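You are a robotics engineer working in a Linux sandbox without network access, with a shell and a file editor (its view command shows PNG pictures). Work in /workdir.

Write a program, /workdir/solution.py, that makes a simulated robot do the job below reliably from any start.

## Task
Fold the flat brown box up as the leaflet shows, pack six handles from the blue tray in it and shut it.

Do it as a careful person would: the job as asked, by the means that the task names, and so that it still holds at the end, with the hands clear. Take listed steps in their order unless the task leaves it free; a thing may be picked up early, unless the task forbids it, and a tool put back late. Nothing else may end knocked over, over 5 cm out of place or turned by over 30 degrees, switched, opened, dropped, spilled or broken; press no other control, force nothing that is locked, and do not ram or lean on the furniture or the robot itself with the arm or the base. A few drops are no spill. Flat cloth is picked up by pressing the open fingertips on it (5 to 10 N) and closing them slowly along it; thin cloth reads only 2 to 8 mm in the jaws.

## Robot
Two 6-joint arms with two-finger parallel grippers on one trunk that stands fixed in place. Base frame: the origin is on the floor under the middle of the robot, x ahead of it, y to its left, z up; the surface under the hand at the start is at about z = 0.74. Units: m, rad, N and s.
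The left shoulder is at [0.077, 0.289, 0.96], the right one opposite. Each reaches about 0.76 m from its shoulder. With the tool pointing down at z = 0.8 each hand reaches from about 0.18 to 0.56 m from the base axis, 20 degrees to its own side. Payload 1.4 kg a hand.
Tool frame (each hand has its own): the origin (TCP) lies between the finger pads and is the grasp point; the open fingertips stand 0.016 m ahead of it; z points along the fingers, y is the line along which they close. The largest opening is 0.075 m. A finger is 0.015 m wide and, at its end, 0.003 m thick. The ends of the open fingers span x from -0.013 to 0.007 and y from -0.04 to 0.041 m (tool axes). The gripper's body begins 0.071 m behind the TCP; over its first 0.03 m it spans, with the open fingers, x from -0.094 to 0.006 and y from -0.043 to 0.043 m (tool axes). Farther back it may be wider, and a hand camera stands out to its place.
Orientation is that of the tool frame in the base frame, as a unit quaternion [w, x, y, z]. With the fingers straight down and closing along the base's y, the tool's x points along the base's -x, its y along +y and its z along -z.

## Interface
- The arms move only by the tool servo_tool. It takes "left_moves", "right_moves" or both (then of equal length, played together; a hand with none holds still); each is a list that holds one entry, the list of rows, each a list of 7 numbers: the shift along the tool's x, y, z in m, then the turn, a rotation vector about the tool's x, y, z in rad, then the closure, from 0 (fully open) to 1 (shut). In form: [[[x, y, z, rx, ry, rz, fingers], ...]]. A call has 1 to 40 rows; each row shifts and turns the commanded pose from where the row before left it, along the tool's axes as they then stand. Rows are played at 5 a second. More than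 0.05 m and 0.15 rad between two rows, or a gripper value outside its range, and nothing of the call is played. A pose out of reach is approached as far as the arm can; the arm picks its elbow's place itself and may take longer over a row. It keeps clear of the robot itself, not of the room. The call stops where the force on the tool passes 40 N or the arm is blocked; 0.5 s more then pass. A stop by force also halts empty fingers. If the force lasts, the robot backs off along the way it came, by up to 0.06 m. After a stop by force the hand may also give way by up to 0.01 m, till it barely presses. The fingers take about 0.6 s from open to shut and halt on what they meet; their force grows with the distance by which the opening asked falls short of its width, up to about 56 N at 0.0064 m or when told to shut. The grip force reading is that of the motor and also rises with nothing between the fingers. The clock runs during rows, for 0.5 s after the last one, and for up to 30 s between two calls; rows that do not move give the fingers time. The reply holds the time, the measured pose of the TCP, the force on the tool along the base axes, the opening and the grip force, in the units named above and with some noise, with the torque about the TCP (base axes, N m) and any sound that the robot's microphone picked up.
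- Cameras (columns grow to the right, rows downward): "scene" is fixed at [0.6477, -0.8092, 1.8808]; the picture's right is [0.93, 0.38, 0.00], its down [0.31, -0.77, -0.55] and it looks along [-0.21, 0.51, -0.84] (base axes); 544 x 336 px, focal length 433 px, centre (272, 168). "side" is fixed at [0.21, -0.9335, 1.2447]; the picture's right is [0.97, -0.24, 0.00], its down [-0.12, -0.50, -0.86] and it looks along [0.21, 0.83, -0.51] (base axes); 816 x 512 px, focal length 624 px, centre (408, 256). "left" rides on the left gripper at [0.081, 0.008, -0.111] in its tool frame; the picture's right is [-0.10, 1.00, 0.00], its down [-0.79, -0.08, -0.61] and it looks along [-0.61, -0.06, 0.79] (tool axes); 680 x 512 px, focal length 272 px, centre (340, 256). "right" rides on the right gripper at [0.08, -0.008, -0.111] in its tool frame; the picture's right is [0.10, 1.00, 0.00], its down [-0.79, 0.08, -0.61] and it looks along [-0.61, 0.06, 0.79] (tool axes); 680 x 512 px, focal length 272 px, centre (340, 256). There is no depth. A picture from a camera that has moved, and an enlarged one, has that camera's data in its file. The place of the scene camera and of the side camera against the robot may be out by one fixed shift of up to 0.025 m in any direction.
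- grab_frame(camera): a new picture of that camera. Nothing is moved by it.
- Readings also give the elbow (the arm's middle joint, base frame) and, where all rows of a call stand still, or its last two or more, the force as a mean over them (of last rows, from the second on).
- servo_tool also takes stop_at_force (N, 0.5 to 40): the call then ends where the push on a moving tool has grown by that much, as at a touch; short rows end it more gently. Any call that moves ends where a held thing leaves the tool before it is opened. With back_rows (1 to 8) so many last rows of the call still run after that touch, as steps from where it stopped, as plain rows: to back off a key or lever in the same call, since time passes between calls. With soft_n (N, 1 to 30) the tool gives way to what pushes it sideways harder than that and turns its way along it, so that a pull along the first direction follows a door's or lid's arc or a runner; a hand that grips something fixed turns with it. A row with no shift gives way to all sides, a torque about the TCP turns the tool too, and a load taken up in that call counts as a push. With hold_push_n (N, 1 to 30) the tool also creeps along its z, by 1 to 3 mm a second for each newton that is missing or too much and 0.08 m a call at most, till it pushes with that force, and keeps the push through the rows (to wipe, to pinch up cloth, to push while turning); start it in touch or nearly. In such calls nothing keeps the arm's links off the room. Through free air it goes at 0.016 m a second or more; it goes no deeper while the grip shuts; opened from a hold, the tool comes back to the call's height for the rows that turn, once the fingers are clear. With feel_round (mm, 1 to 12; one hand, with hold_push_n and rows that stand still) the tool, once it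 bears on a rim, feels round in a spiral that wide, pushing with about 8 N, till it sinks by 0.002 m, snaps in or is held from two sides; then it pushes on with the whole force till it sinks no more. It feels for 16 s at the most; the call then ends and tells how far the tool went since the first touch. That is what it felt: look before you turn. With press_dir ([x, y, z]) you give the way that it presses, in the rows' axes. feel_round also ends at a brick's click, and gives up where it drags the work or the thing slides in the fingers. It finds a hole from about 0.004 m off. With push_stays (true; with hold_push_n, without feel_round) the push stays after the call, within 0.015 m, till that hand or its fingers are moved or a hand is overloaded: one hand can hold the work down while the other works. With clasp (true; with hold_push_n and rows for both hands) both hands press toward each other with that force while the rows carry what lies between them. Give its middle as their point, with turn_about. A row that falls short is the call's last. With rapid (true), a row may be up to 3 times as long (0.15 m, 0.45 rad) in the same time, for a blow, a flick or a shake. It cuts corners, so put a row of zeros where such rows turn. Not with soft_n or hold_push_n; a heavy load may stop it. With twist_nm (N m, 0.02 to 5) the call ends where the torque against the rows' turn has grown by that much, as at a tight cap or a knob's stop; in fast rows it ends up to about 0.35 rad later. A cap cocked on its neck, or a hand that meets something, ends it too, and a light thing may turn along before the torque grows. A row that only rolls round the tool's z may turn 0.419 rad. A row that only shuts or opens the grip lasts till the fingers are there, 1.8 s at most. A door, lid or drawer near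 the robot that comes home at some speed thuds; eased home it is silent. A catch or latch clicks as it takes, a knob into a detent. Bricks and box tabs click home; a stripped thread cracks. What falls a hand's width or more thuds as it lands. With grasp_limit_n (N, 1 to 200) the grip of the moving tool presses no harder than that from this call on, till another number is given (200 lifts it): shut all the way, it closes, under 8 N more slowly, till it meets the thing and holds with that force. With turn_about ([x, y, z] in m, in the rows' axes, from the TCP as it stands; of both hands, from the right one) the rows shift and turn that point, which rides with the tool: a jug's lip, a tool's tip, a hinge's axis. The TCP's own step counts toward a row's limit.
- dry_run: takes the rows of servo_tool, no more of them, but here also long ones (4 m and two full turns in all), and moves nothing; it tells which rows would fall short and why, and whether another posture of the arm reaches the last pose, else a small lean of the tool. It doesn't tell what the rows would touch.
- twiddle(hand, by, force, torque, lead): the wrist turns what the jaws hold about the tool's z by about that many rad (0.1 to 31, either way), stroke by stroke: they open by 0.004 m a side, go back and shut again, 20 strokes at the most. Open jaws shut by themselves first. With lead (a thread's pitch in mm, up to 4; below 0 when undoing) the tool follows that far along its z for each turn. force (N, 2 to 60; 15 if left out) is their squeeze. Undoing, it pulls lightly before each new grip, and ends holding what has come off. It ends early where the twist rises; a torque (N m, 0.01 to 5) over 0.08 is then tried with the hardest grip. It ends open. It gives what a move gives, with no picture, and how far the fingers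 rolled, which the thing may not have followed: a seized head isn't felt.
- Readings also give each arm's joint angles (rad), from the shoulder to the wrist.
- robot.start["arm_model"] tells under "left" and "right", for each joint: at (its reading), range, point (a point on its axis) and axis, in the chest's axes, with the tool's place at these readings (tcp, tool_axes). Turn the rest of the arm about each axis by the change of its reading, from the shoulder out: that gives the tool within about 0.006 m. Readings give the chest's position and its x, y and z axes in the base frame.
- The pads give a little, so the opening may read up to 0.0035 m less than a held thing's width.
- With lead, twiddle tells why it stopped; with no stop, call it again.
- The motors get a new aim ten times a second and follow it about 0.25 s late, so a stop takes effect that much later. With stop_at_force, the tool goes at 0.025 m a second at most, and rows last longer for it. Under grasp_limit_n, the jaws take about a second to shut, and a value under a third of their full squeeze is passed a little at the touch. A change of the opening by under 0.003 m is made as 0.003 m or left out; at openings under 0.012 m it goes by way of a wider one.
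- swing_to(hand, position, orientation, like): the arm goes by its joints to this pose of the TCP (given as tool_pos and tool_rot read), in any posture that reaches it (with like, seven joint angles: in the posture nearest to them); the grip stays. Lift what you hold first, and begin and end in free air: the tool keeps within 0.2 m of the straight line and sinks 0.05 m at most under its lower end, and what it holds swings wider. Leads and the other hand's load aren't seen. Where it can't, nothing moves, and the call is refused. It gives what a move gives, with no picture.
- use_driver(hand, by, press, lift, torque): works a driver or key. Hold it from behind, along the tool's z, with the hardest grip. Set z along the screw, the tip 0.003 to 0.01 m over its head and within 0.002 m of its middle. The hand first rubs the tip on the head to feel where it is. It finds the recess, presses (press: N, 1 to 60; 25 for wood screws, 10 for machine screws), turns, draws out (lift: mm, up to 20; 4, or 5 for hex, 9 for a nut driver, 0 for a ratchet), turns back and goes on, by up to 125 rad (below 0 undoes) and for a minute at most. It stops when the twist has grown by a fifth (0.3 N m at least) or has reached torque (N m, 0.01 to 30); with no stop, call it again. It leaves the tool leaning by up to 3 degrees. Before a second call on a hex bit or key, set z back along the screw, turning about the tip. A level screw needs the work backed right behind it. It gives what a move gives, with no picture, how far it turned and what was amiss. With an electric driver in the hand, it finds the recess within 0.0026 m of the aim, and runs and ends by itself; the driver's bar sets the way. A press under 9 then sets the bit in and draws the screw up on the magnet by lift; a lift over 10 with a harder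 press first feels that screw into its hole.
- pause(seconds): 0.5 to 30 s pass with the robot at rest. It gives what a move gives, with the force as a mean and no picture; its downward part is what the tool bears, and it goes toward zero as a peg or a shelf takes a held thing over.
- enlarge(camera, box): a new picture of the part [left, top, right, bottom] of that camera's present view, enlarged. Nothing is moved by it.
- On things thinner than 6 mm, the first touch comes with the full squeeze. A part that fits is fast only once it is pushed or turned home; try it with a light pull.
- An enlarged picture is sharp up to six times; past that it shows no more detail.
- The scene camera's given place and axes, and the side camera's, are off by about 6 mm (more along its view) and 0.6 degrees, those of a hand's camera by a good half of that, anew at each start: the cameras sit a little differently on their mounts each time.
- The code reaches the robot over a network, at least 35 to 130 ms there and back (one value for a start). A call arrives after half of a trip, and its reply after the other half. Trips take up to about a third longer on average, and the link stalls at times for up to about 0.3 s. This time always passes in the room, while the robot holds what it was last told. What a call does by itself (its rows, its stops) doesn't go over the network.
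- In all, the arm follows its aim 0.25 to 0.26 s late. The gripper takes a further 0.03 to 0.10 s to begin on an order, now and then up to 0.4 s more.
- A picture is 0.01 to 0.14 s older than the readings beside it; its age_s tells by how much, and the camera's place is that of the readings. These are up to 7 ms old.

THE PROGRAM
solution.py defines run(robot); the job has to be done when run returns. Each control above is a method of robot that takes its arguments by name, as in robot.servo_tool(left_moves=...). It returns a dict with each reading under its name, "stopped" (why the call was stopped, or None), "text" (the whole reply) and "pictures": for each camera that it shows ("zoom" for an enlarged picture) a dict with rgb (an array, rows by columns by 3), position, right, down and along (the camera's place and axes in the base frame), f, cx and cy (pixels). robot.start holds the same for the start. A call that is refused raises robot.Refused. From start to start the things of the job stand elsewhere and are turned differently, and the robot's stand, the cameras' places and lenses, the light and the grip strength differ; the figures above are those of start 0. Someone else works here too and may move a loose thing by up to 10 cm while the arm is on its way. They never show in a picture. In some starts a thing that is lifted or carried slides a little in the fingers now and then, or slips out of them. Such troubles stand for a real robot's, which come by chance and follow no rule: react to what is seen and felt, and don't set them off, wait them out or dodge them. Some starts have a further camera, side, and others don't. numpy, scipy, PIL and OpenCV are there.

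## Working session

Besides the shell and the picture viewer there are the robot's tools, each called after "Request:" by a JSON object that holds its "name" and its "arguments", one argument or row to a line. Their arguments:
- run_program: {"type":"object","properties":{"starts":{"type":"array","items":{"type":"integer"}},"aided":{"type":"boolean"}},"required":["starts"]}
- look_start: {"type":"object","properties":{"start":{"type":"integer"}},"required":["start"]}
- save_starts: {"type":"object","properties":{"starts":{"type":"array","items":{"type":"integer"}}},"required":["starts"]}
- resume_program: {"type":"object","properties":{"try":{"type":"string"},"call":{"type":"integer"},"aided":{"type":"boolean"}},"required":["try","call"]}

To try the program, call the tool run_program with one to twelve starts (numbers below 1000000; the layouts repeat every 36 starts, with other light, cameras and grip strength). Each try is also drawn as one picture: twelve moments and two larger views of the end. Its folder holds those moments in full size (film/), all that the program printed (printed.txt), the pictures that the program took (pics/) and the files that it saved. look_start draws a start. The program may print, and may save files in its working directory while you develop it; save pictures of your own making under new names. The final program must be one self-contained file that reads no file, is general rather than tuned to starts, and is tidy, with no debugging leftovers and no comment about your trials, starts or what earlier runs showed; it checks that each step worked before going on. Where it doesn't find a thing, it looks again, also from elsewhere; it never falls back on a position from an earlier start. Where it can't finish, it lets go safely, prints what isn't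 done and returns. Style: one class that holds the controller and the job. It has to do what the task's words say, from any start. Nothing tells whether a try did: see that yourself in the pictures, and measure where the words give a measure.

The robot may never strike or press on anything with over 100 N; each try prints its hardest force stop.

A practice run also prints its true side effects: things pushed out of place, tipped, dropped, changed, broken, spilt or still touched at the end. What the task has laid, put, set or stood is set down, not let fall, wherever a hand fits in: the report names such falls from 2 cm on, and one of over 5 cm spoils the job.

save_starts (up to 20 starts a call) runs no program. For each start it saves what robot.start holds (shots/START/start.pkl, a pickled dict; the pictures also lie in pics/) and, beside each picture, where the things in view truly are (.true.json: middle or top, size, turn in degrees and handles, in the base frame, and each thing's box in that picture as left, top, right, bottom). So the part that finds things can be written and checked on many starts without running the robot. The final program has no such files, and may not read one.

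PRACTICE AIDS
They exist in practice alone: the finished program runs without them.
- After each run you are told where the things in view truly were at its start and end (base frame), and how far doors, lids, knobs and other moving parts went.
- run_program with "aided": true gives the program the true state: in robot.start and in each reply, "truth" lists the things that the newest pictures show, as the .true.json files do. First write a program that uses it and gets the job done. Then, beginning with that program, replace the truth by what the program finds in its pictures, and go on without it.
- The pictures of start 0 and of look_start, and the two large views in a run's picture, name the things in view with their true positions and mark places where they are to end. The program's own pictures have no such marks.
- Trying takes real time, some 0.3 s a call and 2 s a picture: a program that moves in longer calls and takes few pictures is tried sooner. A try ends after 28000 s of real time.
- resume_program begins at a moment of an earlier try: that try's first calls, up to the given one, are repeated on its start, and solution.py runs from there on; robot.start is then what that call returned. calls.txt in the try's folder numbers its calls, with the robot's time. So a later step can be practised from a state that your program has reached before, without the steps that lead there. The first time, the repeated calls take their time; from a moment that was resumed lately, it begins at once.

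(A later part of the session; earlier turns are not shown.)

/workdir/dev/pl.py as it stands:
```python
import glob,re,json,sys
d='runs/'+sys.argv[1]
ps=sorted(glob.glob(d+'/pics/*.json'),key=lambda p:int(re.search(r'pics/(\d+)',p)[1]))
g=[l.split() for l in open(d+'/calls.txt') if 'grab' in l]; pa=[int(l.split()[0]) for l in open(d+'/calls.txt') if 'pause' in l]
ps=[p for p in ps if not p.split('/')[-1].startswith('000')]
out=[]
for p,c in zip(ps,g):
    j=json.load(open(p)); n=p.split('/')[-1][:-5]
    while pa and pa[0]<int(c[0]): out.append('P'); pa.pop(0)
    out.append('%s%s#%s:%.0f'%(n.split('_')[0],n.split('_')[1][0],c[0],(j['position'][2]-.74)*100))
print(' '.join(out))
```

```bash
cd /workdir; sed -n 1180,1560p solution.py
```

```text
            R = axes([-np.tan(rad(lean[0])), -np.tan(rad(lean[1])), -1],
                     [np.cos(rad(heading)), np.sin(rad(heading)), 0])
            return pose(mm(*spot, 2.8 + 6 * abs(R[2, 0]) + 2.6 * abs(R[2, 1])), R)

        inland = {spot: move(self.B, mm(*spot, 0))[0] - self.table_edge for spot in spots}
        spots = [spot for spot in spots if inland[spot] >= min(0.022, max(inland.values()))]
        return Reach('left', list(itertools.product(spots, leans, (90, 135, 180, 225))),
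                     lambda option: [tip(option), raised(tip(option), 45)], lambda option: norm(option[1]) / 400,
                     np.vstack([self.card(**angles) for angles in sweep]), None, force, slice(1))

    def rim_reach(self, keys=(), force=14):
        """The ways to hold the box down by its front wall's rim."""
        return self.reach('left', 'front', (0,), (0, -12, 12, -22, 22), ((-4, 53, -48), (6, 98, -48), *keys),
                          card=self.card(NAMES), force=(0, -force / 4, -force), loaded=slice(1))

    def pin(self, reach, option):
        """Holds the box down with the left hand's shut fingertips."""
        (tip, above), self.holder = reach.poses(option)[:2], 'left'
        self.approach('left', above, 0)
        self.look('left')
        self.settle('left', raised(tip, 14))
        self.press_on('left', tip, reach.force)
        if norm(difference(self.tip('left'), tip)[:3]) > 0.013:
            raise Lost('the fingertips have slid off the box')

    def unpin(self):
        self.lift_off('left', 60)
        self.park('left')
        self.doubt(3, 1.5)

    def standing_sides(self):
        return [name for name in ('far side', 'near side') if self.angles[name] > 70]

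    def hold_reach(self, hand, walls, spots, leans, places=(), force=(0, 0, 0), sweep=()):
        def tip(option):
            angle, middle = self.angles[option[0]], -3.4 if option[0] == 'front' else 0
            return self.fingers_at(option[0], option[1:], middle + 21 * np.cos(rad(angle)), 21, angle - 90)[0]

        return Reach(hand, list(itertools.product(walls, spots, (1, -1), leans)),
                     lambda option: [tip(option), raised(tip(option), 45)]
                     + [inv(self.B) @ place_pose(place) @ tip(option) for place in places],
                     lambda option: abs(option[3]) / 300 + abs(option[1] - spots[0]) / 500,
                     np.vstack([self.card(FRONT if 'front' in walls else walls, **angles) for angles in sweep or [{}]]),
                     2, force, slice(1))

    def hold(self, reach, option):
        """Takes a wall between the fingers."""
        hand = self.holder = reach.hand
        self.approach(hand, raised(reach.poses(option)[0], 55), 36)
        self.look(hand)
        self.settle(hand, reach.poses(option)[0])
        self.grip(hand, 0, grasp_limit_n=50)
        if not 1 < self.gap(hand) < 12:
            raise Lost('no wall between the fingers')
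        # A side wall of the locked box stays as it is left, and would catch a wing if it leant in.
        self.angles[option[0]] = 88.5 if self.clicks and 'side' in option[0] else 90
        self.grasp[hand] = reach.poses(option)[0]
        self.go(hand, self.aim(hand, self.grasp[hand]), rest=1)

    def let_go(self, hand, height=55):
        self.go(hand, self.aim(hand, self.tip(hand)))
        if 1 < self.gap(hand) < 30:
            self.grip(hand, 30)
        self.lift_off(hand, height)
        self.doubt(3, 1.5)

    def carry(self, place):
        """Draws the box over the table to another place: by a side wall, or else under a fingertip."""
        start, walls = self.state[-3:].copy(), self.standing_sides()
        count = int(norm((place - start) * [1, 1, 0.2]) / 0.01) + 1
        along = lambda tip: [inv(self.B) @ place_pose(start + (place - start) * k / count) @ tip
                             for k in range(count + 1)]
        if walls:
            reach = self.hold_reach('right', walls, (0, 20, -20), (0, -8, 8), [place])
            self.hold(reach, self.choose(reach))
            self.go('right', *[self.aim('right', tip) for tip in along(self.grasp['right'])], rest=1)
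            self.state[-3:] = place
            self.settle('right', self.grasp['right'])
            self.let_go('right')
        else:
            at = lambda pitch: pose(mm(0, -20, 2.8 + pitch / 10), rot([0, -rad(pitch), 0]) @ axes(-UP, [-1, 0, 0]))
            tips = along(at(self.choose(Reach('right', (0, 12, 24, 36), lambda pitch: along(at(pitch)),
                                              lambda pitch: pitch / 200))))
            force = 8 * (0.4 * unit(tips[-1][:3, 3] - tips[0][:3, 3]) - UP)
            self.approach('right', raised(tips[0], 50), 0)
            self.look('right')
            self.settle('right', raised(tips[0], 14))
            self.press_on('right', tips[0], [0, 0, -8])
            self.go('right', *[self.aim('right', tip, force) for tip in tips])
            for _ in range(2):
                self.follow('right', tips[-1], tips[-1][:3, 3], 0, force, 2)
            self.lift_off('right', 70)
            self.state[-3:] = place
        self.doubt(6, 3)
        self.look('right', reaches=ROUGH)

    # ------------------------------------------------------------ the side walls

    def side_reaches(self, name):
        """Nipping a side wall up, pushing it over, and holding the blank down meanwhile."""
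        k = np.sign(PANELS[name]['point'][0])
        return [self.reach('right', name, (0, 25, -25), (0, -10, 10), ((-20, 40, -2, 75), (-20, 3, 26, 66))),
                self.reach('right', name, (0, 20, -20), (0, 10 * k, 20 * k),
                           ((53, 45, -4, -64), (50, 0, -4, -64), (20, 38, -2, -40), (-32, 14, 0, -40)),
                           force=(-6 * k, 0, -3)),
                self.pin_reach(list(itertools.product((0, -20 * k, -40 * k), (45, 66, 84))), (2 * k, 0, -17),
                               [{name: angle} for angle in (60, 90, 115, 140)])]

    def nip_side(self, name, reach):
        """One finger stands on the base, the other grips the flat wall's edge, and a roll of the hand bends it up."""
        def press(width, roll, force=19.5):
            tip, at, _ = self.fingers_at(name, stance, -20, 2.8, roll, width)
            push = self.crease(name)[:3, :3] @ [far * max(roll, 0) / 200 - 0.07, 0, -1]
            return self.aim('right', tip, push * force, at + (tip[:3, 3] - at) * 0.7 * (roll < 0))

        stance, far = self.choose(reach), 'far' in name
        level = -3.3 if far else -2.2  # the pressing arm bends, which lifts the finger that is farther from the robot
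        hover = lambda z: self.fingers_at(name, stance, -20, z, level, FULL_WIDTH)[0]
        self.approach('right', hover(40), FULL_WIDTH)
        self.look('right')
        self.settle('right', hover(12))
        self.go('right', *[self.aim('right', hover(z)) for z in (9, 6, 3, 0, -3, -5)],
                *[press(FULL_WIDTH, level, force) for force in (7, 13, 19.5)], rest=1)
        self.go('right', press(68, level), width=60 - 6 * far, rest=1, grasp_limit_n=17 - 3 * far)
        self.play('right', [(press(68 - roll / 8, roll), self.width['right']) for roll in (5, 12, 19, 25, 29)]
                  + [(press(70, roll, force), 70) for roll, force in ((26, 17), (14, 12), (6, 6))])
        aslant = self.fingers_at(name, stance, -75, 50, 12, FULL_WIDTH)[0]
        self.go('right', *[self.toward('right', tip) for tip in (hover(20), hover(40), aslant)],
                width=FULL_WIDTH, rest=1)
        self.doubt(3, 1.5)
        self.look('right', [name])

    def fold_side(self, name):
        """The left hand holds the blank down, while a right finger lifts a side wall's edge and folds it over."""
        nipping, pushing, pinning = self.side_reaches(name)
        self.arrange(WALL_STATION, slack=0.025 if self.standing_sides() else 0.2)
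        if self.angles[name] < 9:
            return self.nip_side(name, nipping)
        crease = self.crease(name)[:3, :3]
        stance, spot = self.choose_both(pushing, pinning,
                                        lambda stance, spot: (spot[0][1] - stance[0] * crease[1, 1]) / 400)
        finger = lambda x, z, roll=-4, width=64: self.fingers_at(name, stance, x, z, roll, -width)[:2]
        push = lambda x, z, inward, up: self.aim('right', finger(x, z)[0], crease @ [-inward, 0, up], finger(x, z)[1])
        edge = lambda angle, below: (48 * np.cos(rad(angle)), max(0, 48 * np.sin(rad(angle)) - below))
        self.approach('right', finger(edge(self.angles[name], 0)[0] + 6, edge(self.angles[name], -25)[1])[0], 64)
        self.pin(pinning, spot)
        self.look('right')
        angle = self.angles[name]
        x, z = edge(angle, 12)
        self.settle('right', finger(x + 5, z + 9)[0])
        self.go('right', *[push(x + 5, z + rise, 0, 0) for rise in (5, 2, -1)], push(x + 4, z, 0, -3 * (z == 0)))
        if angle < 45:
            self.go('right', *[push(x, z, inward, -2.5 * (z == 0)) for inward in (2, 4, 5.5, 5.5)],
                    *[push(*edge(a, 48 * np.sin(rad(angle)) - z), 5.5, 1) for a in np.linspace(angle, 55, 6)[1:]])
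            self.angles[name] = 65
            self.doubt(3, 1.5)
            self.look('right', [name])
            if self.angles[name] < 35:
                raise Lost('the wall has not come up')
        for a, below, inward in ((62, 8, 4), (76, 11, 4.5), (90, 12, 5)):
            if a > self.angles[name]:
                self.follow('right', *finger(*edge(a, below), -2, 40), 40, crease @ [-inward, 0, 0])
        for a, force in ((105, 4.8), (120, 5.5), (133, 7), (143, 9), (144, 9.5)):
            self.follow('right', *finger(*behind((37,), (a,), 0, -100), 0, 40), 40,
                        crease @ A([-np.sin(rad(a)), 0, np.cos(rad(a))]) * force, 3)
        self.wait(4)
        self.go('right', *[self.aim('right', finger(*behind((39,), (a,), 0, -100), 0, 40)[0], [0, 0, -force])
                           for a, force in ((140, 4), (130, 2), (115, 0), (95, 0), (72, 0))])
        self.lift_off('right', 55)
        self.unpin()
        self.angles[name] = 82
        self.look('right', [name])

    # ------------------------------------------------------------ the ears, the wings and the flap

    def pinch(self, name, grasp, angle, **angles):
        """The tip pose that pinches a tab which is folded to this angle: at a point, facing a side and with a lean."""
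        (point, side, lean), out, way = grasp, rot(UP * PANELS[name]['way'])[:, 0], A([*PINCHES[name][1], 0])
        M, c, s = panel_poses(np.eye(4),
                              dict(self.angles, **angles, **{name: angle}))[name], np.cos(rad(lean)), np.sin(rad(lean))
        return M @ pose(mm(*point, 1.4), axes(way * c - out * s, side * (out * c + way * s)))

    def twist_reach(self, name, leads, ends, **angles):
        """The ways to pinch a tab, with the jaws turned ahead of it by a lead, and to turn it to one of the ends."""
        def poses(option):
            grasp, lead, end = option
            tips = [turn_about(pivot, shaft * rad(angle)) @ flat[grasp] for angle in np.linspace(now + lead, end, 7)]
            return [tips[0] @ pose(mm(0, 0, -45))] + tips

        (points, _, leans), now = PINCHES[name], self.angles[name]
        parent = panel_poses(np.eye(4), dict(self.angles, **angles))[PANELS[name]['parent']]
        pivot, shaft = move(parent, PANELS[name]['point']), parent[:3, :3] @ PANELS[name]['axis']
        flat = {grasp: self.pinch(name, grasp, 0, **angles) for grasp in itertools.product(points, (1, -1), leans)}
        return Reach('right', list(itertools.product(flat, leads, ends)), poses,
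                     lambda option: abs(option[0][2] - leans[0]) / 400 + option[1] / 120
                     + np.interp(ends[0] - option[2], (0, 7, 17, 77), (0, 0.1, 0.4, 0.7)),
                     self.card([name], **angles), None, (0, 0, -12 * (name in EARS)), slice(1, None), 0.001)

    def twist(self, name, twisting, pinning, **held):
        """The left hand holds the box down, while the right one pinches a tab and turns it past where it is to rest."""
        (grasp, lead, end), spot = self.choose_both(twisting, pinning)
        start = self.angles[name] + lead
        at = lambda angle, **angles: self.pinch(name, grasp, angle, **angles)
        before = lambda back: pose(at(self.angles[name])[:3, 3], at(start)[:3, :3]) @ pose(mm(0, 0, -back))
        self.park('left')
        self.approach('right', before(50), 36)
        self.pin(pinning, spot)
        self.look('right')
        self.settle('right', before(30))
        self.settle('right', before(0))
        self.grip('right', 0, grasp_limit_n=40)
        pinched, rest = self.gap('right') > 1, self.angles[name]
        if pinched:
            bent = lambda angle: {hinge: np.interp(angle, [start, start + 40], [self.angles[hinge], held[hinge]])
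                                  for hinge in held}
            turn = lambda a, b, step: [self.aim('right', at(angle, **bent(angle)), twisting.force)
                                       for angle in np.r_[a:b:step, b]]
            self.go('right', *turn(start, end, 7.5))
            self.wait(5)
            rest = max(rest, 0.64 * (end - 13))
            self.go('right', *turn(end, max(rest, start), -8), self.aim('right', at(max(rest, start))), rest=1)
        self.grip('right', 25)
        self.go('right',
                *[self.toward('right', self.tip('right') @ pose(mm(0, 0, -back))) for back in (6, 25, 45)], rest=1)
        self.angles[name] = rest
        self.unpin()
        self.look('right', [name])
        self.angles[name] = min(self.angles[name], rest if pinched else np.inf)

    def ear_reaches(self, name):
        return [self.twist_reach(name, (0, 15), (157, 150), **{PANELS[name]['parent']: 88}),
                self.pin_reach(((0, 160), (-55, 160), (-35, 163), (55, 160), (0, 135), (-55, 135)), (0, 0, -12))]

    def fold_ear(self, name):
        self.arrange(WALL_STATION, [(-88, 73), (-88, -73)] if 'near' in name else [(-58, 163)])
        self.twist(name, *self.ear_reaches(name), **{PANELS[name]['parent']: 88})

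    def wing_reaches(self, name):
        """Twisting a wing, and holding the box down meanwhile: by its base as long as it is empty."""
        spots, leans = list(itertools.product((0, -25, 25), (15, -5, 35))), ((0, 12), (0, 23), (-15, 20), (-28, 14))
        return [self.twist_reach(name, (0, 10, 20), (157, 151, *range(140, int(self.angles[name]) + 70, -10))),
                self.pin_reach(spots, (0, 0, -13), leans=leans) if self.empty == SLOTS else self.rim_reach()]

    def fold_wing(self, name):
        """A wing turns farther than the wrist, so it may take two goes; the near one needs room beside the trunk."""
        cramped = lambda choice: choice.free < -0.012 or choice.room < 0.08
        if 'far' in name:
            self.arrange(LID_STATION)
        elif self.shunned or any(cramped(self.rate(reach, 0)[0]) for reach in self.wing_reaches(name)):
            self.arrange(WING_STATION, reaches=self.wing_reaches(name)[1:], slack=0.015)
        self.twist(name, *self.wing_reaches(name))

    def fold_flap(self):
        self.arrange(LID_STATION)
        held = dict(back=self.angles['back'] - 8, lid=self.angles['lid'] - 7)
        self.twist('flap', self.twist_reach('flap', (0, 10), (100,), **held), self.rim_reach(), **held)

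    # ------------------------------------------------------------ the front wall

    def front_reaches(self, keys, curls, **more):
        walls = [name for name in ('near side', 'far side') if move(self.B, PANELS[name]['point'])[0] > self.table_edge]
        return [self.reach('left', 'front', (10,), (0, -12, 12, -20), keys, **more),
                self.hold_reach('right', walls, (0, 22, -22), (0, -10, 10, -20, 20), force=(0, 0, -19),
                                sweep=[dict(front=92, rim=curl, inner=curl) for curl in curls])]

    def raise_reaches(self):
        return self.front_reaches(((115, 8, -42), (87, 7, -42), (0, 73, -36)), (9,), checked=1, force=(0, -4, 0))

    def push_front(self, stance, front, rim, inner, short, roll, force):
        """One step with the shut fingers behind the inner wall."""
        total = rad(front + rim + inner)
        place = self.fingers_at('front', stance, *behind((48.2, 6.8, 45), (front, rim, inner), short, roll), roll)
        self.follow('left', *place, force * A([0, -np.sin(total), np.cos(total)]))

    def raise_front(self):
        """The right hand tips the box, so that the left one gets under the front wall and can stand it up."""
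        self.arrange(WALL_STATION, swept=[(u, 200) for u in (-30, -10, 10)],
                     reaches=self.raise_reaches()[:1], slack=0.09)
        pushing, holding = self.raise_reaches()
        stance, wall = self.choose_both(pushing, holding)
        at = lambda x, z, roll=-42: self.fingers_at('front', stance, x, z, roll)[0]
        self.hold(holding, wall)
        self.approach('left', raised(at(115, 8), 40), 0)
        self.look('left')
        self.settle('left', at(115, 8))
        self.go('right', self.aim('right', turn_about(mm(0, -330, 0), [rad(4), 0, 0]) @ self.grasp['right']), rest=1)
        self.go('left', *[self.aim('left', at(x, 7)) for x in (100, 87)])
        self.press_on('right', self.grasp['right'], [0, 0, -19])
        for front in (18, 28, 42, 58, 74, 88):
            self.push_front(stance, front, 9, 7, np.interp(front, [18, 60], [15, 25]),
                            np.interp(front, [20, 90], [-42, -36]), 1.5)
        self.go('left', *[self.aim('left', at(x, z)) for x, z in ((20, 72), (55, 62), (85, 75), (90, 110))], rest=1)
        self.let_go('right')
        self.angles['front'] = 42
        self.look('left', ['front'])

    def roll_reaches(self):
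        """Rolling the inner wall over, holding the box meanwhile, and squeezing the wall shut."""
        return [*self.front_reaches(((60, 70, -40), (-15, 73, -36, 40), (-31, 40, -22, 38)),
                                    (9, 20, 32, 45), card=self.card(FRONT), force=(0, -6, -6)),
                self.reach('left', 'front', (10,), (0, -12, 12, -20),
                           ((-28, 16, 0, 30), (-8, 9, 0, 10), (-8, 60, -10, 10)), card=self.card(FRONT))]

    def roll_front(self):
        """Stands the front wall up, rolls the inner wall over the ears and squeezes its tabs into their slots."""
        self.arrange(LID_STATION, swept=[(u, 100) for u in (-30, -10, 10)], reaches=self.roll_reaches()[::2])
        rolling, holding, squeezing = self.roll_reaches()
        worth = {choice.option: choice.worth for choice in self.rate(squeezing, np.inf)}
        stance, wall = self.choose_both(rolling, holding, lambda stance, wall: -min(worth[stance], 0))
        jaws = lambda x, z, roll, outer: self.fingers_at('front', stance, x, z, roll, (outer - x) / np.cos(rad(roll)))
        self.hold(holding, wall)
        front, rim, inner = (self.angles[name] for name in ('front', 'rim', 'inner'))
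        curled = rim + inner > 70
        x, z = behind((48.2, 6.8, 45), (front, rim, inner), 25, -40)
        tip, _, width = jaws(-12, 62, -20, 52) if curled else jaws(x + 14, z - 2, -40, x + 14)
        self.approach('left', pose(mm(0, 0 if curled else 20, 40)) @ tip, width)
        self.look('left')
        self.press_on('right', self.grasp['right'], [0, 0, -19])
        self.settle('left', tip)
        if curled:
            for key, inward in (((-20, 58, -22, 36), 1.5), ((-27, 55, -26, 20), 2.5), ((-31, 52, -29, 9), 3.5)):
                self.follow('left', *jaws(*key), A([0, -inward, -1]), grasp_limit_n=50)
        else:
            for angle in (*np.arange(front + 6, 84, 15), 90):
                self.push_front(stance, angle, max(rim, 9), max(inner, 7), 25,
                                np.interp(angle, [20, 90], [-42, -36]), 1.5)
            for _ in range(2):
                self.push_front(stance, 90, max(rim, 25), max(inner, 10), 23, -36, 5.5)
        for x, z, roll, outer, inward, down in ROLL_OVER[4 * curled:]:
            self.follow('left', *jaws(x, z, roll, outer), A([0, -inward, -down]), 7, grasp_limit_n=50)
        self.extra['left'][:2] = 0
        self.follow('left', *jaws(*ROLL_OVER[-1][:4]), A([0, -1.5, -8.5]), 4)
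        self.let_go('right')
        self.park('right')
        self.lock_front(stance)

    def lock_front(self, stance):
        """Squeezes the doubled front wall till its tabs stand over their slots; a slackening grip draws them in."""
        jaws = lambda x, z, roll, outer: self.fingers_at('front', stance, x, z, roll, (outer - x) / np.cos(rad(roll)))
        for x, z, roll, outer, down in SQUEEZE:
            self.follow('left', *jaws(x, z, roll, outer), A([0, -1, -down]), 4, grasp_limit_n=50)
        for width, height, down in ((20, 9, 14), (14, 17, 17), (14, 17, 20)):
            upright = jaws(-3.4, height, 0, -3.4)[0]
            self.go('left', self.aim('left', self.centred(upright), [0, 0, -1]), width=width, rest=2)
            self.grip('left', 0, rest=3, grasp_limit_n=200)
            self.go('left', self.aim('left', self.centred(upright), [0, 0, -down]), rest=2)
            for limit in (18, 12, 8):
                self.grip('left', 0, rest=4, grasp_limit_n=limit)
                if self.clicks:
                    break
            if self.clicks:
                break
        self.go('left', self.aim('left', self.tip('left')), rest=1)
        self.grip('left', 36 if self.clicks else 68, rest=1)
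        self.lift_off('left', 70)
        self.doubt(4, 2)
        self.angles.update(LOCKED)
        self.look('left', ['front', 'rim', 'inner'])
        if not self.clicks and self.angles['front'] > 80:
            pinning = self.rim_reach(force=19)
            self.pin(pinning, self.choose(pinning))
            self.unpin()

    def centred(self, tip):
        """Takes the front wall to have gone along with the left hand, which was meant to be at this pose."""
        self.state[-3:-1] += self.B[:2, 1] * (self.tip('left')[1, 3] - tip[1, 3])
        return tip

    # ------------------------------------------------------------ the lid

    def push_lid(self, stance, back, lid, short, roll, force, slant=0):
        """One step with the shut fingers behind the lid, short of the flap's end; a slanted push draws it outward."""
        place = self.fingers_at('back', stance, *behind((48.2, 181.7), (back, lid), short, roll), roll)
        way = rad(back + lid - slant)
        self.follow('right', *place, force * A([0, np.sin(way), np.cos(way)]))

    def lid_reaches(self):
        return [self.reach('right', 'back', (0,), (0, -12, 12, -22),
                           ((258, 8, -42), (222, 5, -42), (190, 65, -52), (75, 110, -62), (-60, 140, -55)),
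                           checked=1, force=(0, 2, 0)),
                self.hold_reach('left', ('front',), (0,), (0, -12, 12, -24, 24), force=(0, -2, -18))]
```

```bash
cd /workdir; sed -n 1560,1901p solution.py; ls; ls dev | head -80
```

```text
                self.hold_reach('left', ('front',), (0,), (0, -12, 12, -24, 24), force=(0, -2, -18))]

    def raise_lid(self):
        """The left hand tips the box, so that the right one gets under the lid and folds it up with the back wall."""
        pushing, holding = self.lid_reaches()
        self.arrange(LID_STATION, swept=[(0, -343), (0, 95)], reaches=(pushing, holding))
        stance, wall = self.choose_both(pushing, holding)
        at = lambda x, z, roll=-42: self.fingers_at('back', stance, x, z, roll)
        self.approach('right', raised(at(258, 8)[0], 50), 0)
        self.look('right')
        self.hold(holding, wall)
        self.settle('right', at(258, 8)[0])
        self.go('left',
                self.aim('left', raised(turn_about(mm(0, 78, 0), [-rad(7), 0, 0]) @ self.grasp['left'], 1)), rest=1)
        self.go('right', *[self.aim('right', at(x, 7)[0]) for x in (243, 228, 212)])
        self.press_on('left', self.grasp['left'], [0, -2, -18])
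        for step in SLIDE_UNDER:
            self.push_lid(stance, *step)
        for back in (27, 39, 51, 63, 74, 84, 86):
            self.push_lid(stance, back, 50, 154, back / 5 - 66, 3, 22)
        self.wait(3)
        self.go('right', *[self.aim('right', at(x, z, -52)[0])
                           for x, z in ((5, 66), (30, 58), (60, 48), (110, 60), (170, 90), (215, 120))], rest=1)
        self.let_go('left')
        self.angles.update(back=42, lid=20)
        self.inspect(LID)

    def open_lid(self):
        """Pushes a lid that leans over the box back again, while the left hand holds the box by its rim."""
        back, lid = self.angles['back'], self.angles['lid']
        keys = [(*behind((48.2, 142.3, 12), (back * share, lid * share, self.angles['flap']), 0, -100), 0)
                for share in (1, 0.85, 0.7, 0.55, 0.4, 0.25)]
        keys = [(keys[0][0] - 25, keys[0][1] + 45, 0), (keys[0][0] - 25, keys[0][1], 0)] + keys
        pinning = self.rim_reach()
        stance, side = self.choose_both(self.reach('right', 'back', (0,), (0, -12, 12, -24, 24, -36, 36),
                                                   keys, checked=1), pinning)
        self.park('right')
        self.pin(pinning, side)
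        self.approach('right', self.fingers_at('back', stance, *keys[0])[0], 0)
        self.settle('right', self.fingers_at('back', stance, *keys[1])[0])
        for key in keys[2:]:
            self.follow('right', *self.fingers_at('back', stance, *key), A([0, -1, -0.5]), 2)
        self.wait(3)
        self.go('right',
                *[self.aim('right', self.fingers_at('back', stance, x - 10, z, roll)[0]) for x, z, roll in keys[:3:-1]])
        self.lift_off('right', 50)
        self.unpin()
        self.angles.update(back=back * 0.6, lid=lid * 0.6)
        self.inspect(LID + WINGS)

    def astride(self, stance, lid):
        """One fingertip backs the upright back wall, and the other one holds the lid at an angle."""
        x, z = behind((48.2, np.interp(lid, (30, 66), (62, 56))), (90, lid), 0, -100)
        return self.fingers_at('back', stance, x + 1, z + 1,
                               -deg(np.arctan2(z - 38.5, 0.4 - x)), np.hypot(z - 38.5, 0.4 - x))

    def lower_lid(self, stance, lid, ahead, down):
        """One step with the lid, which is pressed down while the back wall is pushed ahead."""
        tip, at, width = self.astride(stance, lid)
        self.follow('right', tip, at, width, A([0, ahead, -down]), 2.5, A([*at[:2], 0.04]))

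    def yielded(self, stance, lid):
        """How far the fingertip behind the back wall is ahead of its place."""
        tip, at, _ = self.astride(stance, lid)
        return move(self.tip('right') @ inv(tip), 2 * tip[:3, 3] - at)[1] - (2 * tip[:3, 3] - at)[1]

    def lid_angle(self):
        return self.angles['back'] + self.angles['lid']

    def on_flap(self, stance, lid, flap, length, off=0, shift=0):
        """The shut fingertips on the flap's outside, this far from its crease."""
        total = rad(90 + lid + flap)
        x, z = behind((48.2, 142.3, length), (90, lid, flap), 0, -100) + off * A([np.sin(total), -np.cos(total)])
        return self.fingers_at('front', stance, -153 - x + 1.5 + shift * 1000, max(z, 55), -55)

    def on_rim(self, side, x, z, roll=-48):
        return self.fingers_at('front', side, x, z, roll)[0]

    def under_lid(self):
        """The fingertips' way down behind the leaning lid, to its lower end."""
        angles = self.angles['back'], self.angles['lid']
        return [(behind((48.2, 142.3), angles, 0, -100)[0] + 28, 115, -60),
                *[(*behind((48.2, length), angles, 0, -100) + [20, 0], -60) for length in (70, 35)], (60, 34, -60)]

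    def shut_reaches(self):
        keys = (*self.under_lid(), (47, 34, -60), (1, 38, -42), (-37, 98, -58, 72), (-69, 54, -13, 72))
        return [self.reach('right', 'back', (0,), (0, -12, 12), keys,
                           checked=1, force=(0, 6, -4), loaded=slice(4, None)),
                self.rim_reach(((25, 135, -55), (-20, 100, -55), (-13, 58, -55)))]

    def shut_lid(self):
        """The right hand folds the lid down, while the left one holds the box and then tucks the flap in."""
        self.repeat('the lid is not open', 3, lambda: self.lid_angle() < 85, LID, self.open_lid)
        self.crease_lid(82)
        folding, pinning = self.shut_reaches()
        self.arrange(LID_STATION, reaches=(folding, pinning), slack=0.05)
        stance, side = self.choose_both(folding, pinning)
        self.park('right')
        self.pin(pinning, side)
        way = [self.fingers_at('back', stance, *key)[0] for key in self.under_lid()]
        self.approach('right', way[0], 0)
        self.go('right', *[self.aim('right', tip) for tip in way[1:]], rest=1, stride=0.012)
        for x, z, roll, inward, up in STAND_UP:
            self.follow('right', *self.fingers_at('back', stance, x, z, roll), A([0, inward, up]))
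        self.extra['right'] = np.zeros(3)
        for key in SPREADING:
            self.follow('right', *self.fingers_at('back', stance, *key), A([0, 2, -0.5]), 0.5)
        for step in LOWERING:
            self.lower_lid(stance, *step)
        self.extra['right'][:2] = 0
        self.lower_lid(stance, *LOWERING[-1])
        self.lift_off('left', 16)
        self.go('left', *[self.aim('left', self.on_rim(side, *key)) for key in ((35, 68), (45, 120, -55))], rest=1)
        self.doubt(6, 1.5)
        self.angles.update(back=88, lid=62)
        self.look('left', ['lid'])
        if self.lid_angle() < 135 or self.yielded(stance, 66) < -0.022:
            raise Lost('the lid does not stay down')
        self.tuck_flap(stance, side)

    def tuck_flap(self, stance, side):
        """The left hand bends the flap in, which pushes the box against the right hand, and both lower the lid."""
        start, rest, slid = self.lid_angle() - 90, self.angles['flap'], -self.yielded(stance, 66)
        self.state[-3:-1] -= self.B[:2, 1] * slid
        ahead = slid - 0.048 * np.cos(rad(self.angles['back']))
        self.settle('left', self.on_flap(side, start, rest, 25, 16, ahead)[0])
        shift = 0
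        for lid, flap in (*[(66, flap) for flap in np.arange(rest + 2, 100, 13)], *TUCKING):
            left = np.interp(flap - rest, (2, 41), (1, 0))
            length = np.interp(lid, (66, 72), (25, 17))
            tip, at, _ = self.on_flap(side, lid + (start - 66) * left, flap, length, 0, shift + (ahead - shift) * left)
            force = min(0.15 * (flap - rest), 6.5) * unit(mm(0, -76.5, 49.6) - at) - 0.8 * UP
            self.follow('left', tip, at, 0, force, 3)
            self.lower_lid(stance, lid + 3 * (flap > 100), 0.8 - 0.9 * force[1] * (1 - left), 2 + (flap > 100))
            shift = self.yielded(stance, lid + 3 * (flap > 100))
        self.lower_lid(stance, 80, 4.5, 3.5)
        self.go('left', self.aim('left', self.tip('left') @ pose(mm(0, 0, -4))), rest=1)
        self.lower_lid(stance, 82, 2, 4.5)
        self.go('left', *[self.aim('left', self.on_rim(side, x, z, -55)) for x, z in ((10, 66), (30, 100))], rest=1)
        for step in ((86, 2, 5), (89, 2, 5.5), (90, 2, 5.5)):
            self.lower_lid(stance, *step)
        self.go('right', self.aim('right', self.tip('right')),
                self.aim('right', pose(mm(0, -6, 8)) @ self.tip('right')))
        self.lift_off('right', 140)
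        self.angles.update(back=88, lid=92, flap=87)
        self.inspect(LID)

    def press_lid(self):
        """Presses the lid home, where its flap has not gone all the way in."""
        pressing = self.reach('left', 'front', (0,), (0, -12, 12, -22, 22), ((-24, 59, -25), (-24, 100, -25)),
                              card=self.card(NAMES), force=(0, 0, -1), loaded=slice(1))
        self.pin(pressing, self.choose(pressing))
        self.unpin()
        self.inspect(LID)

    # ------------------------------------------------------------ the handles

    def over_handle(self, centre, heading, pitch):
        """The tip pose (box frame) that holds a handle at this place and heading (base frame)."""
        R = rot(UP * heading) @ rot([0, -rad(pitch), 0]) @ axes(-UP, [-1, 0, 0])
        return inv(self.B) @ pose(centre, R) @ pose([0, 0, 0.004])

    def pick_reach(self, hand, handle):
        ways = [(handle[3] + np.pi * k, turn, pitch) for k in (-1, 0, 1)
                for turn in (0, -12, 12) for pitch in (0, 12, 24, 35, 43)]
        tip = lambda way: self.over_handle(handle[:3], way[0] + rad(way[1]), way[2])
        across = 4 * max(0, 0.25 - abs(handle[1] - PARK[HANDS[hand == 'left']][1, 3]))
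        return Reach(hand, ways, lambda way: [tip(way), raised(tip(way), 55)],
                     lambda way: way[2] / 400 + abs(way[1]) / 300 + across, self.card())

    def put_reach(self, hand, slot, pitches):
        tip = lambda pitch: self.over_handle(move(self.B, mm(*slot, 17.5)), self.state[-1], pitch)
        return Reach(hand, pitches, lambda pitch: [tip(pitch), raised(tip(pitch), 60)],
                     lambda pitch: abs(pitch - pitches[0]) / 200, self.card())

    def in_box(self, handle):
        return (abs(move(inv(self.B), handle[:3])[:2]) < [0.088, 0.078]).all()

    def plan_handle(self, handle, slot):
        """The hand that suits a handle and its place best, how it takes it, and its pitch when laying it down."""
        plans = []
        for hand in HANDS:
            reach = self.pick_reach(hand, handle)
            for pitch in (0, 12, 24, 35, 43):
                take = self.rate(reach._replace(options=[way for way in reach.options if way[2] == pitch]), 0)[0]
                put = self.rate(self.put_reach(hand, slot, [p for p in (pitch, pitch - 12, pitch + 12)
                                                            if p == pitch or -1 < p < 37]), 0)[0]
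                plans.append((take.worth + put.worth, hand, take.option, put.option))
        return max(plans)[1:]

    def set_down(self, hand, tip):
        self.settle(hand, raised(tip, 34))
        self.go(hand, *[self.aim(hand, raised(tip, z)) for z in (24, 15, 8, 4, 0, -3)], rest=1)

    def pack_handle(self, handle, slot):
        """Takes a handle and lays it down at its place in the box, or back where it was if the box has moved."""
        hand, way, pitch = self.plan_handle(handle, slot)
        self.chosen = [(hand, way)]
        self.park(HANDS[hand == 'left'])
        grasp = lambda: self.over_handle(handle[:3], way[0] + rad(way[1]), way[2])
        self.approach(hand, raised(grasp(), 28) @ pose(mm(0, 0, -45)), 60)
        view = self.picture(hand)
        near = min(find_handles(view, *self.cameras([view])),
                   key=lambda found: norm(found[:2] - handle[:2]), default=None)
        if near is None or norm(near[:2] - handle[:2]) > 0.045:
            return self.loose.clear()
        turn = (near[3] - handle[3] + np.pi / 2) % np.pi - np.pi / 2
        if abs(turn) > 0.6 or norm(near[:2] - handle[:2]) > 0.025:
            return self.loose.insert(0, near)
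        handle, way = near, (way[0] + turn, *way[1:])
        self.grip(hand, 38 if self.in_box(handle) else 56)
        self.settle(hand, raised(grasp(), 26))
        self.settle(hand, grasp())
        self.grip(hand, 0, grasp_limit_n=25)
        holding, lay = lambda: 21 < self.gap(hand) < 34, self.put_reach(hand, slot, [pitch]).poses
        try:
            if holding():
                self.lift_off(hand, 30)
                self.approach(hand, lay(pitch)[1], 0, TABLE + 0.085)
                self.look(hand)
        except Lost:
            if holding():
                self.approach(hand, raised(grasp(), 55), 0, TABLE + 0.085)
                self.set_down(hand, grasp())
            raise
        else:
            if holding():
                self.set_down(hand, lay(pitch)[0])
            else:
                self.loose.clear()
        finally:
            self.grip(hand, max(34, self.gap(hand) + 7), rest=1)
            self.lift_off(hand, 60)

    def count_handles(self):
        """Looks into the box: which places in it are empty, and which handles lie askew in it."""
        def misplaced(handle, slot):
            turn = (handle[3] - self.state[-1] + np.pi / 2) % np.pi - np.pi / 2
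            return max(*abs(move(inv(self.B), handle[:3])[:2] - mm(*slot)) / [0.015, 0.008], abs(turn) / 0.4)

        view = self.view_from('right', (30, 0, 150), 0, 0)
        self.doubt(2, 1)
        self.accept([view], self.interpret([view], self.state[-3:], (), CLOSE))
        inside = [handle for handle in find_handles(view, *self.cameras([view])) if self.in_box(handle)]
        leeway = 1.8 if len(inside) >= 6 else 1
        self.empty = [slot for slot in SLOTS if all(misplaced(handle, slot) > leeway for handle in inside)]
        self.askew = [handle for handle in inside if all(misplaced(handle, slot) > leeway for slot in SLOTS)]

    def search_handles(self):
        """The handles outside the box, those in the tray first, from the first view that shows any."""
        for hand, x, y, pitch in (('left', 0.42, 0.14, 15), ('left', 0.31, 0.14, 0),
                                  ('left', 0.44, 0.3, 20), ('right', 0.42, -0.25, 15),
                                  ('right', 0.3, -0.2, 0), ('left', 0.44, -0.02, 25)):
            self.park(HANDS[hand == 'left'])
            view, C = self.overlook(hand, x, y, pitch)
            around = lambda handle: pixels(view, C,
                                           handle[:3] + mm(*itertools.product((-30, 0, 30), (-30, 0, 30), (-15,))))
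            found = [handle for handle in find_handles(view, C)
                     if not self.in_box(handle) and handle[0] < 0.75 and abs(handle[1]) < 0.6]
            if found:
                return sorted(found, key=lambda handle: handle[0] + (sample(view['blue'], around(handle), 0).sum() < 2))
        raise Unfinished('no further handle is found')

    def pack_next(self):
        self.count_handles()
        if self.empty:
            self.arrange(LID_STATION)
            self.loose = self.loose or ([] if self.askew else self.search_handles())
            self.pack_handle(self.askew[0] if self.askew else self.loose.pop(0), self.empty[0])

    # ------------------------------------------------------------ the job

    def repeat(self, failure, tries, done, hinges, step, *arguments):
        """Does a step until it shows as done; where the box is not as expected, lets go and looks for it first."""
        while not done():
            tries -= 1
            if tries < 0:
                raise Unfinished(failure)
            try:
                step(*arguments)
            except Lost as trouble:
                print('Letting go and looking again: %s.' % trouble)
                self.shunned.update(self.chosen)
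                self.clear()
                self.inspect(hinges)
        self.shunned.clear()

    def clear(self):
        """Lets go of the box, with the hand that holds it last, and takes both hands away."""
        for leave in (lambda hand: self.tip(hand)[2, 3] < 0.11 and self.let_go(hand, 80), self.park):
            for hand in sorted(HANDS, key=lambda hand: hand == self.holder) * 2:
                try:
                    leave(hand)
                except Lost:
                    pass

    def begin(self):
        self.inspect(())
        for hand, views in CALIBRATION.items():
            self.repeat('the blank is not seen well enough', 3,
                        lambda: hand in self.calibrated, (), self.calibrate, hand, *views)
        self.survey()

    def fold(self):
        up = lambda name, angle: lambda: self.angles[name] > angle
        for name in ('near side', 'far side'):
            self.repeat('the %s does not stay up' % name, 12, up(name, 77), [name], self.fold_side, name)
        for name in EARS:
            self.repeat('the %s does not stay in' % name, 5, up(name, 84), PANELS[name]['chain'], self.fold_ear, name)
        self.repeat('the front wall is not raised', 4, up('front', 28), FRONT[:3], self.raise_front)
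        self.repeat('the front wall is not locked', 5,
                    lambda: self.angles['front'] > 80 and self.clicks, FRONT[:3], self.roll_front)
        self.angles.update(LOCKED)
        self.repeat('the back wall is not raised', 4, up('back', 25), LID, self.raise_lid)
        self.crease_lid(85)

    def crease_lid(self, least):
        for name in WINGS:
            self.repeat('the %s does not stay in' % name, 6, lambda: self.angles[name] > least,
                        PANELS[name]['chain'], self.fold_wing, name)
        self.repeat('the flap is not creased', 4, lambda: self.angles['flap'] > 42, LID, self.fold_flap)

    def pack(self):
        self.repeat('not all six handles are in the box', 18, lambda: not self.empty, (), self.pack_next)

    def shut(self):
        self.repeat('the lid is not shut', 5, lambda: self.lid_angle() > 172, LID + WINGS, self.shut_lid)
        self.repeat('the lid stays a little ajar', 2, lambda: self.lid_angle() > 176, LID, self.press_lid)

    def work(self):
        try:
            for stage in (self.begin, self.fold, self.pack, self.shut):
                stage()
            print('The box is folded, holds the six handles and is shut.')
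        except (Unfinished, Lost, self.robot.Refused) as failure:
            print('The job is not done: %s.' % failure)
        finally:
            self.clear()


def run(robot):
    BoxPacker(robot).work()
__pycache__
dev
pics
runs
shots
solution.py
src
start0
b.sh
body.pkl
cal.py
col.py
ds.py
e1.py
e2.py
e3.py
e4.py
e5.py
e6.py
e7.py
e8.py
e9.py
ed.py
es.py
ev.py
evh.py
ex.py
f1.py
f2.py
f3.py
f4.py
feas.py
feas2.py
feas3.py
hv.py
l.sh
last.sh
lay.pkl
lay.py
layouts.json
lib.py
logs.sh
maps.py
mem.py
mock.py
mockf.py
mont.py
off.py
pl.py
prim.py
reach.py
reach2.py
resume.txt
rig.py
solution_118.py
src_064
src_071
src_072
src_083
src_old
st_5_ajar.pkl
st_5_closing.pkl
st_5_ears.pkl
st_5_front.pkl
st_5_leftcal.pkl
st_5_lid45.pkl
st_5_lidfree.pkl
st_5_lidup.pkl
st_5_pinned.pkl
st_5_pressed.pkl
st_5_sides.pkl
st_5_slid.pkl
st_5_under.pkl
st_5_walled.pkl
st_5_wings.pkl
strip.py
sv.py
sw.py
t.sh
t_body.py
t_lag.py
t_prior.py
t_x.py
t_y.py
t_z.py
top.py
tru.py
trueB.pkl
```

```bash
cd /workdir; ls runs | tail -16; for s in 25 31; do d=$(ls -d runs/*118*start$s* 2>/dev/null | head -1); echo == $d; ls $d | head; cat $d/printed.txt; grep -n -i "force\b.*stop\|stopped\|blocked\|short" $d/calls.txt | head -20; done
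```

```text
115_start53
115_start54
116_start43
117_start43
118_start20
118_start21
118_start22
118_start23
118_start24
118_start25
118_start26
118_start27
118_start28
118_start29
118_start30
118_start31
== runs/118_start25
calls.txt
film
film.png
pics
printed.txt
solution.py
Letting go and looking again: stopped in row 2 (left hand): the force on the tool passed its limit at 40 N (the readings are from after the stop); the commanded pose is now the measured one.
The box is folded, holds the six handles and is shut.
== runs/118_start31
calls.txt
film
film.png
pics
printed.txt
solution.py
Letting go and looking again: out of reach.
Letting go and looking again: stopped in row 24 (left hand): the force on the tool passed its limit at 40 N (the readings are from after the stop); the commanded pose is now the measured one.
The box is folded, holds the six handles and is shut.
```

```bash
cd /workdir; cat dev/mock.py | head -150; sed -n 898,938p solution.py
```

```text
import sys,os,pickle,time
os.chdir('/tmp'); exec(''.join(open('/workdir/src/'+f).read() for f in ('a_geo.py','b_vis.py','c_ctl.py','d_job.py')))
log=print
L=pickle.load(open('/workdir/dev/lay.pkl','rb'))
class Fake:
    class Refused(Exception): pass
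    def __init__(s,i): s.start=pickle.load(open('/workdir/shots/%d/start.pkl'%i,'rb')); s.r=dict(s.start,stopped=None,text=''); s.n=s.rows=s.pics=0; s.low=2.2
    def servo_tool(s,**k):
        s.n+=1
        for h in HANDS:
            for row in k.get(h+'_moves',[[]])[0]:
                w,x,y,z=s.r[h+'_tool_rot']; T=pose(s.r[h+'_tool_pos'],Rotation.from_quat([x,y,z,w]).as_matrix())@pose(row[:3],rot(row[3:6])); s.rows+=1
                assert norm(row[:3])<=.05 and norm(row[3:6])<=.15
                r=posture(h,T)['room']
                if r<-0.1: s.bad=min(getattr(s,'bad',0),r)
                s.r[h+'_tool_pos']=T[:3,3]; s.r[h+'_tool_rot']=np.roll(Rotation.from_matrix(T[:3,:3]).as_quat(),1); s.r[h+'_finger_gap']=max(s.low,75*(1-row[6]))/1000
        return dict(s.r,text='click' if k.get('grasp_limit_n')==200 else '')
    def pause(s,**k): return dict(s.r)
    def grab_frame(s,camera): s.pics+=1; return s.start
class Mock(BoxPacker):
    def note(s,tag,hand=None,*w):
        if getattr(s.robot,'bad',0): print('   OUT',s.step,tag,round(s.robot.bad,2)); s.robot.bad=0
        if tag=='choose':
            r,f=float(w[1].split()[1]),min(float(w[1].split()[3]),float((w[1].split()+[0,99])[5])-12)
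            if r<0.14 or f<-4 or V and any(k in s.step for k in sys.argv[2].split(',')): print('  ',s.step,hand,*w)
        elif tag in('arrange','tight','lost'): print('  ',s.step,tag,*w)
        elif tag=='plan' and w[-1][0]<0.2: print('  ',*w)
    def repeat(s,f,t,done,hinges,step,*a): s.step=step.__name__+' '+str(a[0] if a and isinstance(a[0],str) else ''); super().repeat(f,t,done,hinges,step,*a)
    def pin(s,*a):
        try: super().pin(*a)
        except Lost: pass
    def nip_side(s,name,reach): super().nip_side(name,reach); s.angles[name]=14
    def picture(s,hand):
        if hand not in s.mount: s.mount[hand]=inv(pose(s.robot.start[hand+'_tool_pos'],Rotation.from_quat(np.roll(s.robot.start[hand+'_tool_rot'],-1)).as_matrix()))@camera_pose(s.robot.start['pictures'][hand]); s.wood[hand]=wood_colour(colours(s.robot.start['pictures'][hand])); VIEW[hand]=super().picture(hand)
        s.robot.pics+=1; return dict(VIEW[hand],tool=s.measured(hand))
    def interpret(s,views,place,hinges,reaches):
        state=np.r_[np.zeros(6*len(views)),s.state]
        if s.step=='cal': state[-3:]=s.l['place']
        return dict(state=state,cover=s.cover,angles=s.angles,share=.9,good=100,score=1,hinges=hinges)
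    def survey(s):
        super().survey()
        l=s.l; P=MAP[...,:2].astype(np.float32); free=np.ones(MAP.shape[:2],np.uint8); cell=lambda Q: np.int32(((Q[:,:2]-MAP[0,0,:2])/MAP_STEP)[:,::-1])
        cv2.fillConvexPoly(free,cell(l['tray']),0); free[(MAP[...,0]>l['xmax']+0.012)&(MAP[...,1]<0.02)]=0; free[MAP[...,1]<-0.62]=0
        s.table_edge=max([.23]+[e for e in (.275,.325,.37) if e<l['place'][0]-0.123]); s.free=(cv2.distanceTransform(free,2,5)-cv2.distanceTransform(1-free,2,5))*MAP_STEP
    def pack_handle(s,h,slot):
        s.robot.low=26; super().pack_handle(h,slot); s.robot.low=2.2
        H[:]=[g for g in H if norm(g[:2]-h[:2])>.005]+[np.r_[move(s.B,mm(*slot,17)),s.state[-1]]]
find_handles=lambda view,C: list(H)
V=len(sys.argv)>2
for i in eval(sys.argv[1]):
    VIEW={}; r=Fake(i); d=Mock(r); d.l=L[i]; d.step='cal'; H=[np.r_[h[:3],rad(h[3]%180-90)] for h in L[i]['H']]; print(i,np.round(L[i]['place']*[1000,1000,57.3]))
    t=time.time(); exec(os.environ.get('DO','d.begin(); d.fold(); d.pack(); r.low=2; d.shut(); d.clear()')); print('   calls',r.n,'rows',r.rows,'pics',r.pics,'%.0f s'%(time.time()-t),flush=True)
        """Points on the card as it is folded now, or with some hinges at other angles (box frame)."""
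        panels = panel_poses(np.eye(4), dict(self.angles, **angles))
        return np.vstack([move(panels[name], PANEL_POINTS[name])
                          for name in NAMES if name not in without or name == 'base'])

    def card_balls(self, card):
        """Balls at those points of card that stand above the table."""
        return np.c_[move(self.B, card), np.full(len(card), CARD / 2)][card[:, 2] > 0.012]

    def room_on_table(self, balls):
        """How far an arm stays, but for its fingers, from the table and the things that stand on it."""
        balls = balls[..., 7:, :].reshape(-1, 4)
        beside = map_coordinates(self.free, (balls[:, :2] - MAP[0, 0, :2]).T / MAP_STEP, order=1, mode='nearest')
        things = np.hypot(np.maximum(beside, 0), np.maximum(balls[:, 2] - THINGS_TOP, 0))
        return float((np.minimum(things, balls[:, 2] - TABLE) - balls[:, 3]).min())

    def room(self, hand, tips):
        """The least room to its joints' limits that an arm has along a row of tip poses (base frame)."""
        errors = self.state[ERRORS[hand]]
        return joint_angles(hand, pose(-errors[6:]) @ tips @ inv(TIP), errors[:6])[1].min(-1)

    def rate(self, reach, within):
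        """The options that are worth nearly as much as the best, by the room they leave to joint limits and card."""
        hand, card, rated, choices = reach.hand, self.card_balls(reach.card), [], []
        force = self.B[:3, :3] @ reach.force
        for option in reach.options:
            tips = A(reach.poses(option))
            room = self.room(hand, self.B @ tips)
            rated.append((min(room, 0.25) + min(room - 0.08, 0) * 5 - reach.cost(option)
                          - 0.12 * self.shunned[hand, option], option, tips, room))
        for worth, option, tips, room in sorted(rated, key=lambda entry: -entry[0]):
            if choices and worth < max(choice.worth for choice in choices) - within:
                break
            tools = self.B @ tips @ inv(TIP)
            commands = [self.aim(hand, tip) for tip in tips] + [self.aim(hand, tip, reach.force)
                                                                for tip in tips[reach.loaded]]
            real, balls = (A([arm_balls(hand, T) for T in poses]) for poses in (tools, commands))
            free = min(clearance(real[:reach.checked], card) - reach.margin,
                       min(body_clearance(balls[:len(tips)]), self.room_on_table(real)) - 0.008)
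            share = min([1] + [give(posture(hand, T), force, [0, 0, -0.016])[1] for T in tools[reach.loaded]])
            choices.append(Choice(worth + min(free, 0) * 25 + min(free + 0.005, 0) * 50 + share - 1,
```

```bash
cd /workdir; head -c 1500 runs/118_start31/calls.txt; echo; wc -l runs/118_start31/calls.txt; grep -n "row 24\|force" runs/118_start31/calls.txt | head -10 | cut -c1-400; python3 dev/pl.py 118_start31 | head -60
```

```text
1 2.5 s servo_tool
2 4.7 s servo_tool
3 4.8 s grab_frame
4 8.8 s servo_tool
5 8.9 s grab_frame
6 13.3 s servo_tool
7 13.3 s grab_frame
8 19.3 s servo_tool
9 19.4 s grab_frame
10 23.6 s servo_tool
11 29.6 s servo_tool
12 29.7 s grab_frame
13 33.5 s servo_tool
14 33.5 s grab_frame
15 39.0 s servo_tool
16 41.0 s servo_tool
17 41.0 s grab_frame
18 43.7 s servo_tool
19 43.8 s grab_frame
20 45.9 s servo_tool
21 46.0 s grab_frame
22 48.7 s servo_tool
23 48.8 s grab_frame
24 51.5 s servo_tool
25 55.1 s servo_tool
26 55.2 s grab_frame
27 57.1 s servo_tool
28 59.7 s servo_tool
29 60.7 s servo_tool
30 62.9 s servo_tool
31 64.7 s servo_tool
32 64.8 s grab_frame
33 74.1 s servo_tool
34 80.4 s servo_tool
35 80.4 s grab_frame
36 82.3 s servo_tool
37 83.3 s servo_tool
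38 85.9 s servo_tool
39 87.2 s servo_tool
40 87.2 s grab_frame
41 89.2 s servo_tool
42 90.2 s servo_tool
43 91.2 s servo_tool
44 92.6 s servo_tool
45 95.0 s servo_tool
46 95.1 s grab_frame
47 97.6 s servo_tool
48 99.1 s servo_tool
49 100.1 s servo_tool
50 101.1 s servo_tool
51 102.1 s servo_tool
52 103.0 s servo_tool
53 104.0 s servo_tool
54 105.0 s servo_tool
55 109.6 s pause
56 111.5 s servo_tool
57 112.9 s servo_tool
58 114.7 s servo_tool
59 120.7 s servo_tool
60 120.8 s grab_frame
61 126.8 s servo_tool
62 126.9 s grab_frame
63 129.8 s servo_tool
64 129.9 s grab_frame
65 131.9 s servo_tool
66 132.0 s grab_frame
67 134.7 s servo_tool
68 134.8 s grab_frame
69 137.5 s servo_tool
70 143.6 s servo_tool
71 143.7 s grab_frame
72 14
818 runs/118_start31/calls.txt
003r#3:31 006r#5:26 008r#7:22 011r#9:25 015l#12:19 017l#14:16 021r#17:29 023r#19:33 026r#21:29 028l#23:31 032r#26:17 040r#32:18 045l#35:18 051r#40:19 058r#46:17 P 076r#60:24 078r#62:29 081r#64:33 083r#66:29 085l#68:31 089r#71:20 101r#81:20 104r#83:17 112r#90:18 114r#92:17 122r#99:19 126l#102:14 133r#108:19 139r#114:18 P 154r#127:25 158l#130:17 173r#144:32 177l#147:29 182l#151:19 187r#156:22 205r#172:31 208l#175:29 212r#178:29 214r#180:33 216r#182:29 218l#184:32 221r#187:20 233r#198:20 237l#201:17 243r#207:19 P 257r#220:18 261l#223:19 267r#229:18 P 281r#242:19 284l#245:16 290r#250:20 P 305r#264:19 308l#267:16 314r#273:18 P 329r#287:16 332r#289:29 334r#291:33 336r#293:29 338l#295:32 341r#298:21 348l#305:14 367l#323:20 370r#326:29 372r#328:32 374r#330:29 376l#332:32 380r#335:20 393r#348:20 395r#350:17 403l#357:17 439l#392:18 442r#395:29 444r#397:32 446r#399:29 448l#401:32 451r#404:20 465r#417:20 467r#419:15 469l#421:17 P 507r#458:30 510l#461:29 515l#465:15 521r#471:26 P 536r#485:23 539l#488:16 544r#493:29 P 559r#507:28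 561r#509:29 563r#511:32 565r#513:29 567l#515:32 570r#518:20 582r#530:20 586l#533:15 592r#539:24 P 606r#553:29 610l#556:15 616r#562:27 P 629r#575:27 631r#577:29 633r#579:32 635r#581:29 637l#583:32 641r#586:20 654r#599:20 657l#602:18 663r#608:28 P 677r#621:30 679r#623:27 682l#626:32 685r#629:21 695r#639:19 703r#647:27 706l#650:13 716l#659:15 725r#668:27 727r#670:17 737r#680:16 745r#688:27 748l#691:15 758l#700:14 766r#708:27 769l#711:15 779l#721:14 788r#730:27 791l#733:15 801l#742:14 809r#750:27 812l#753:18 838l#779:18 874r#814:30 877l#817:30
```

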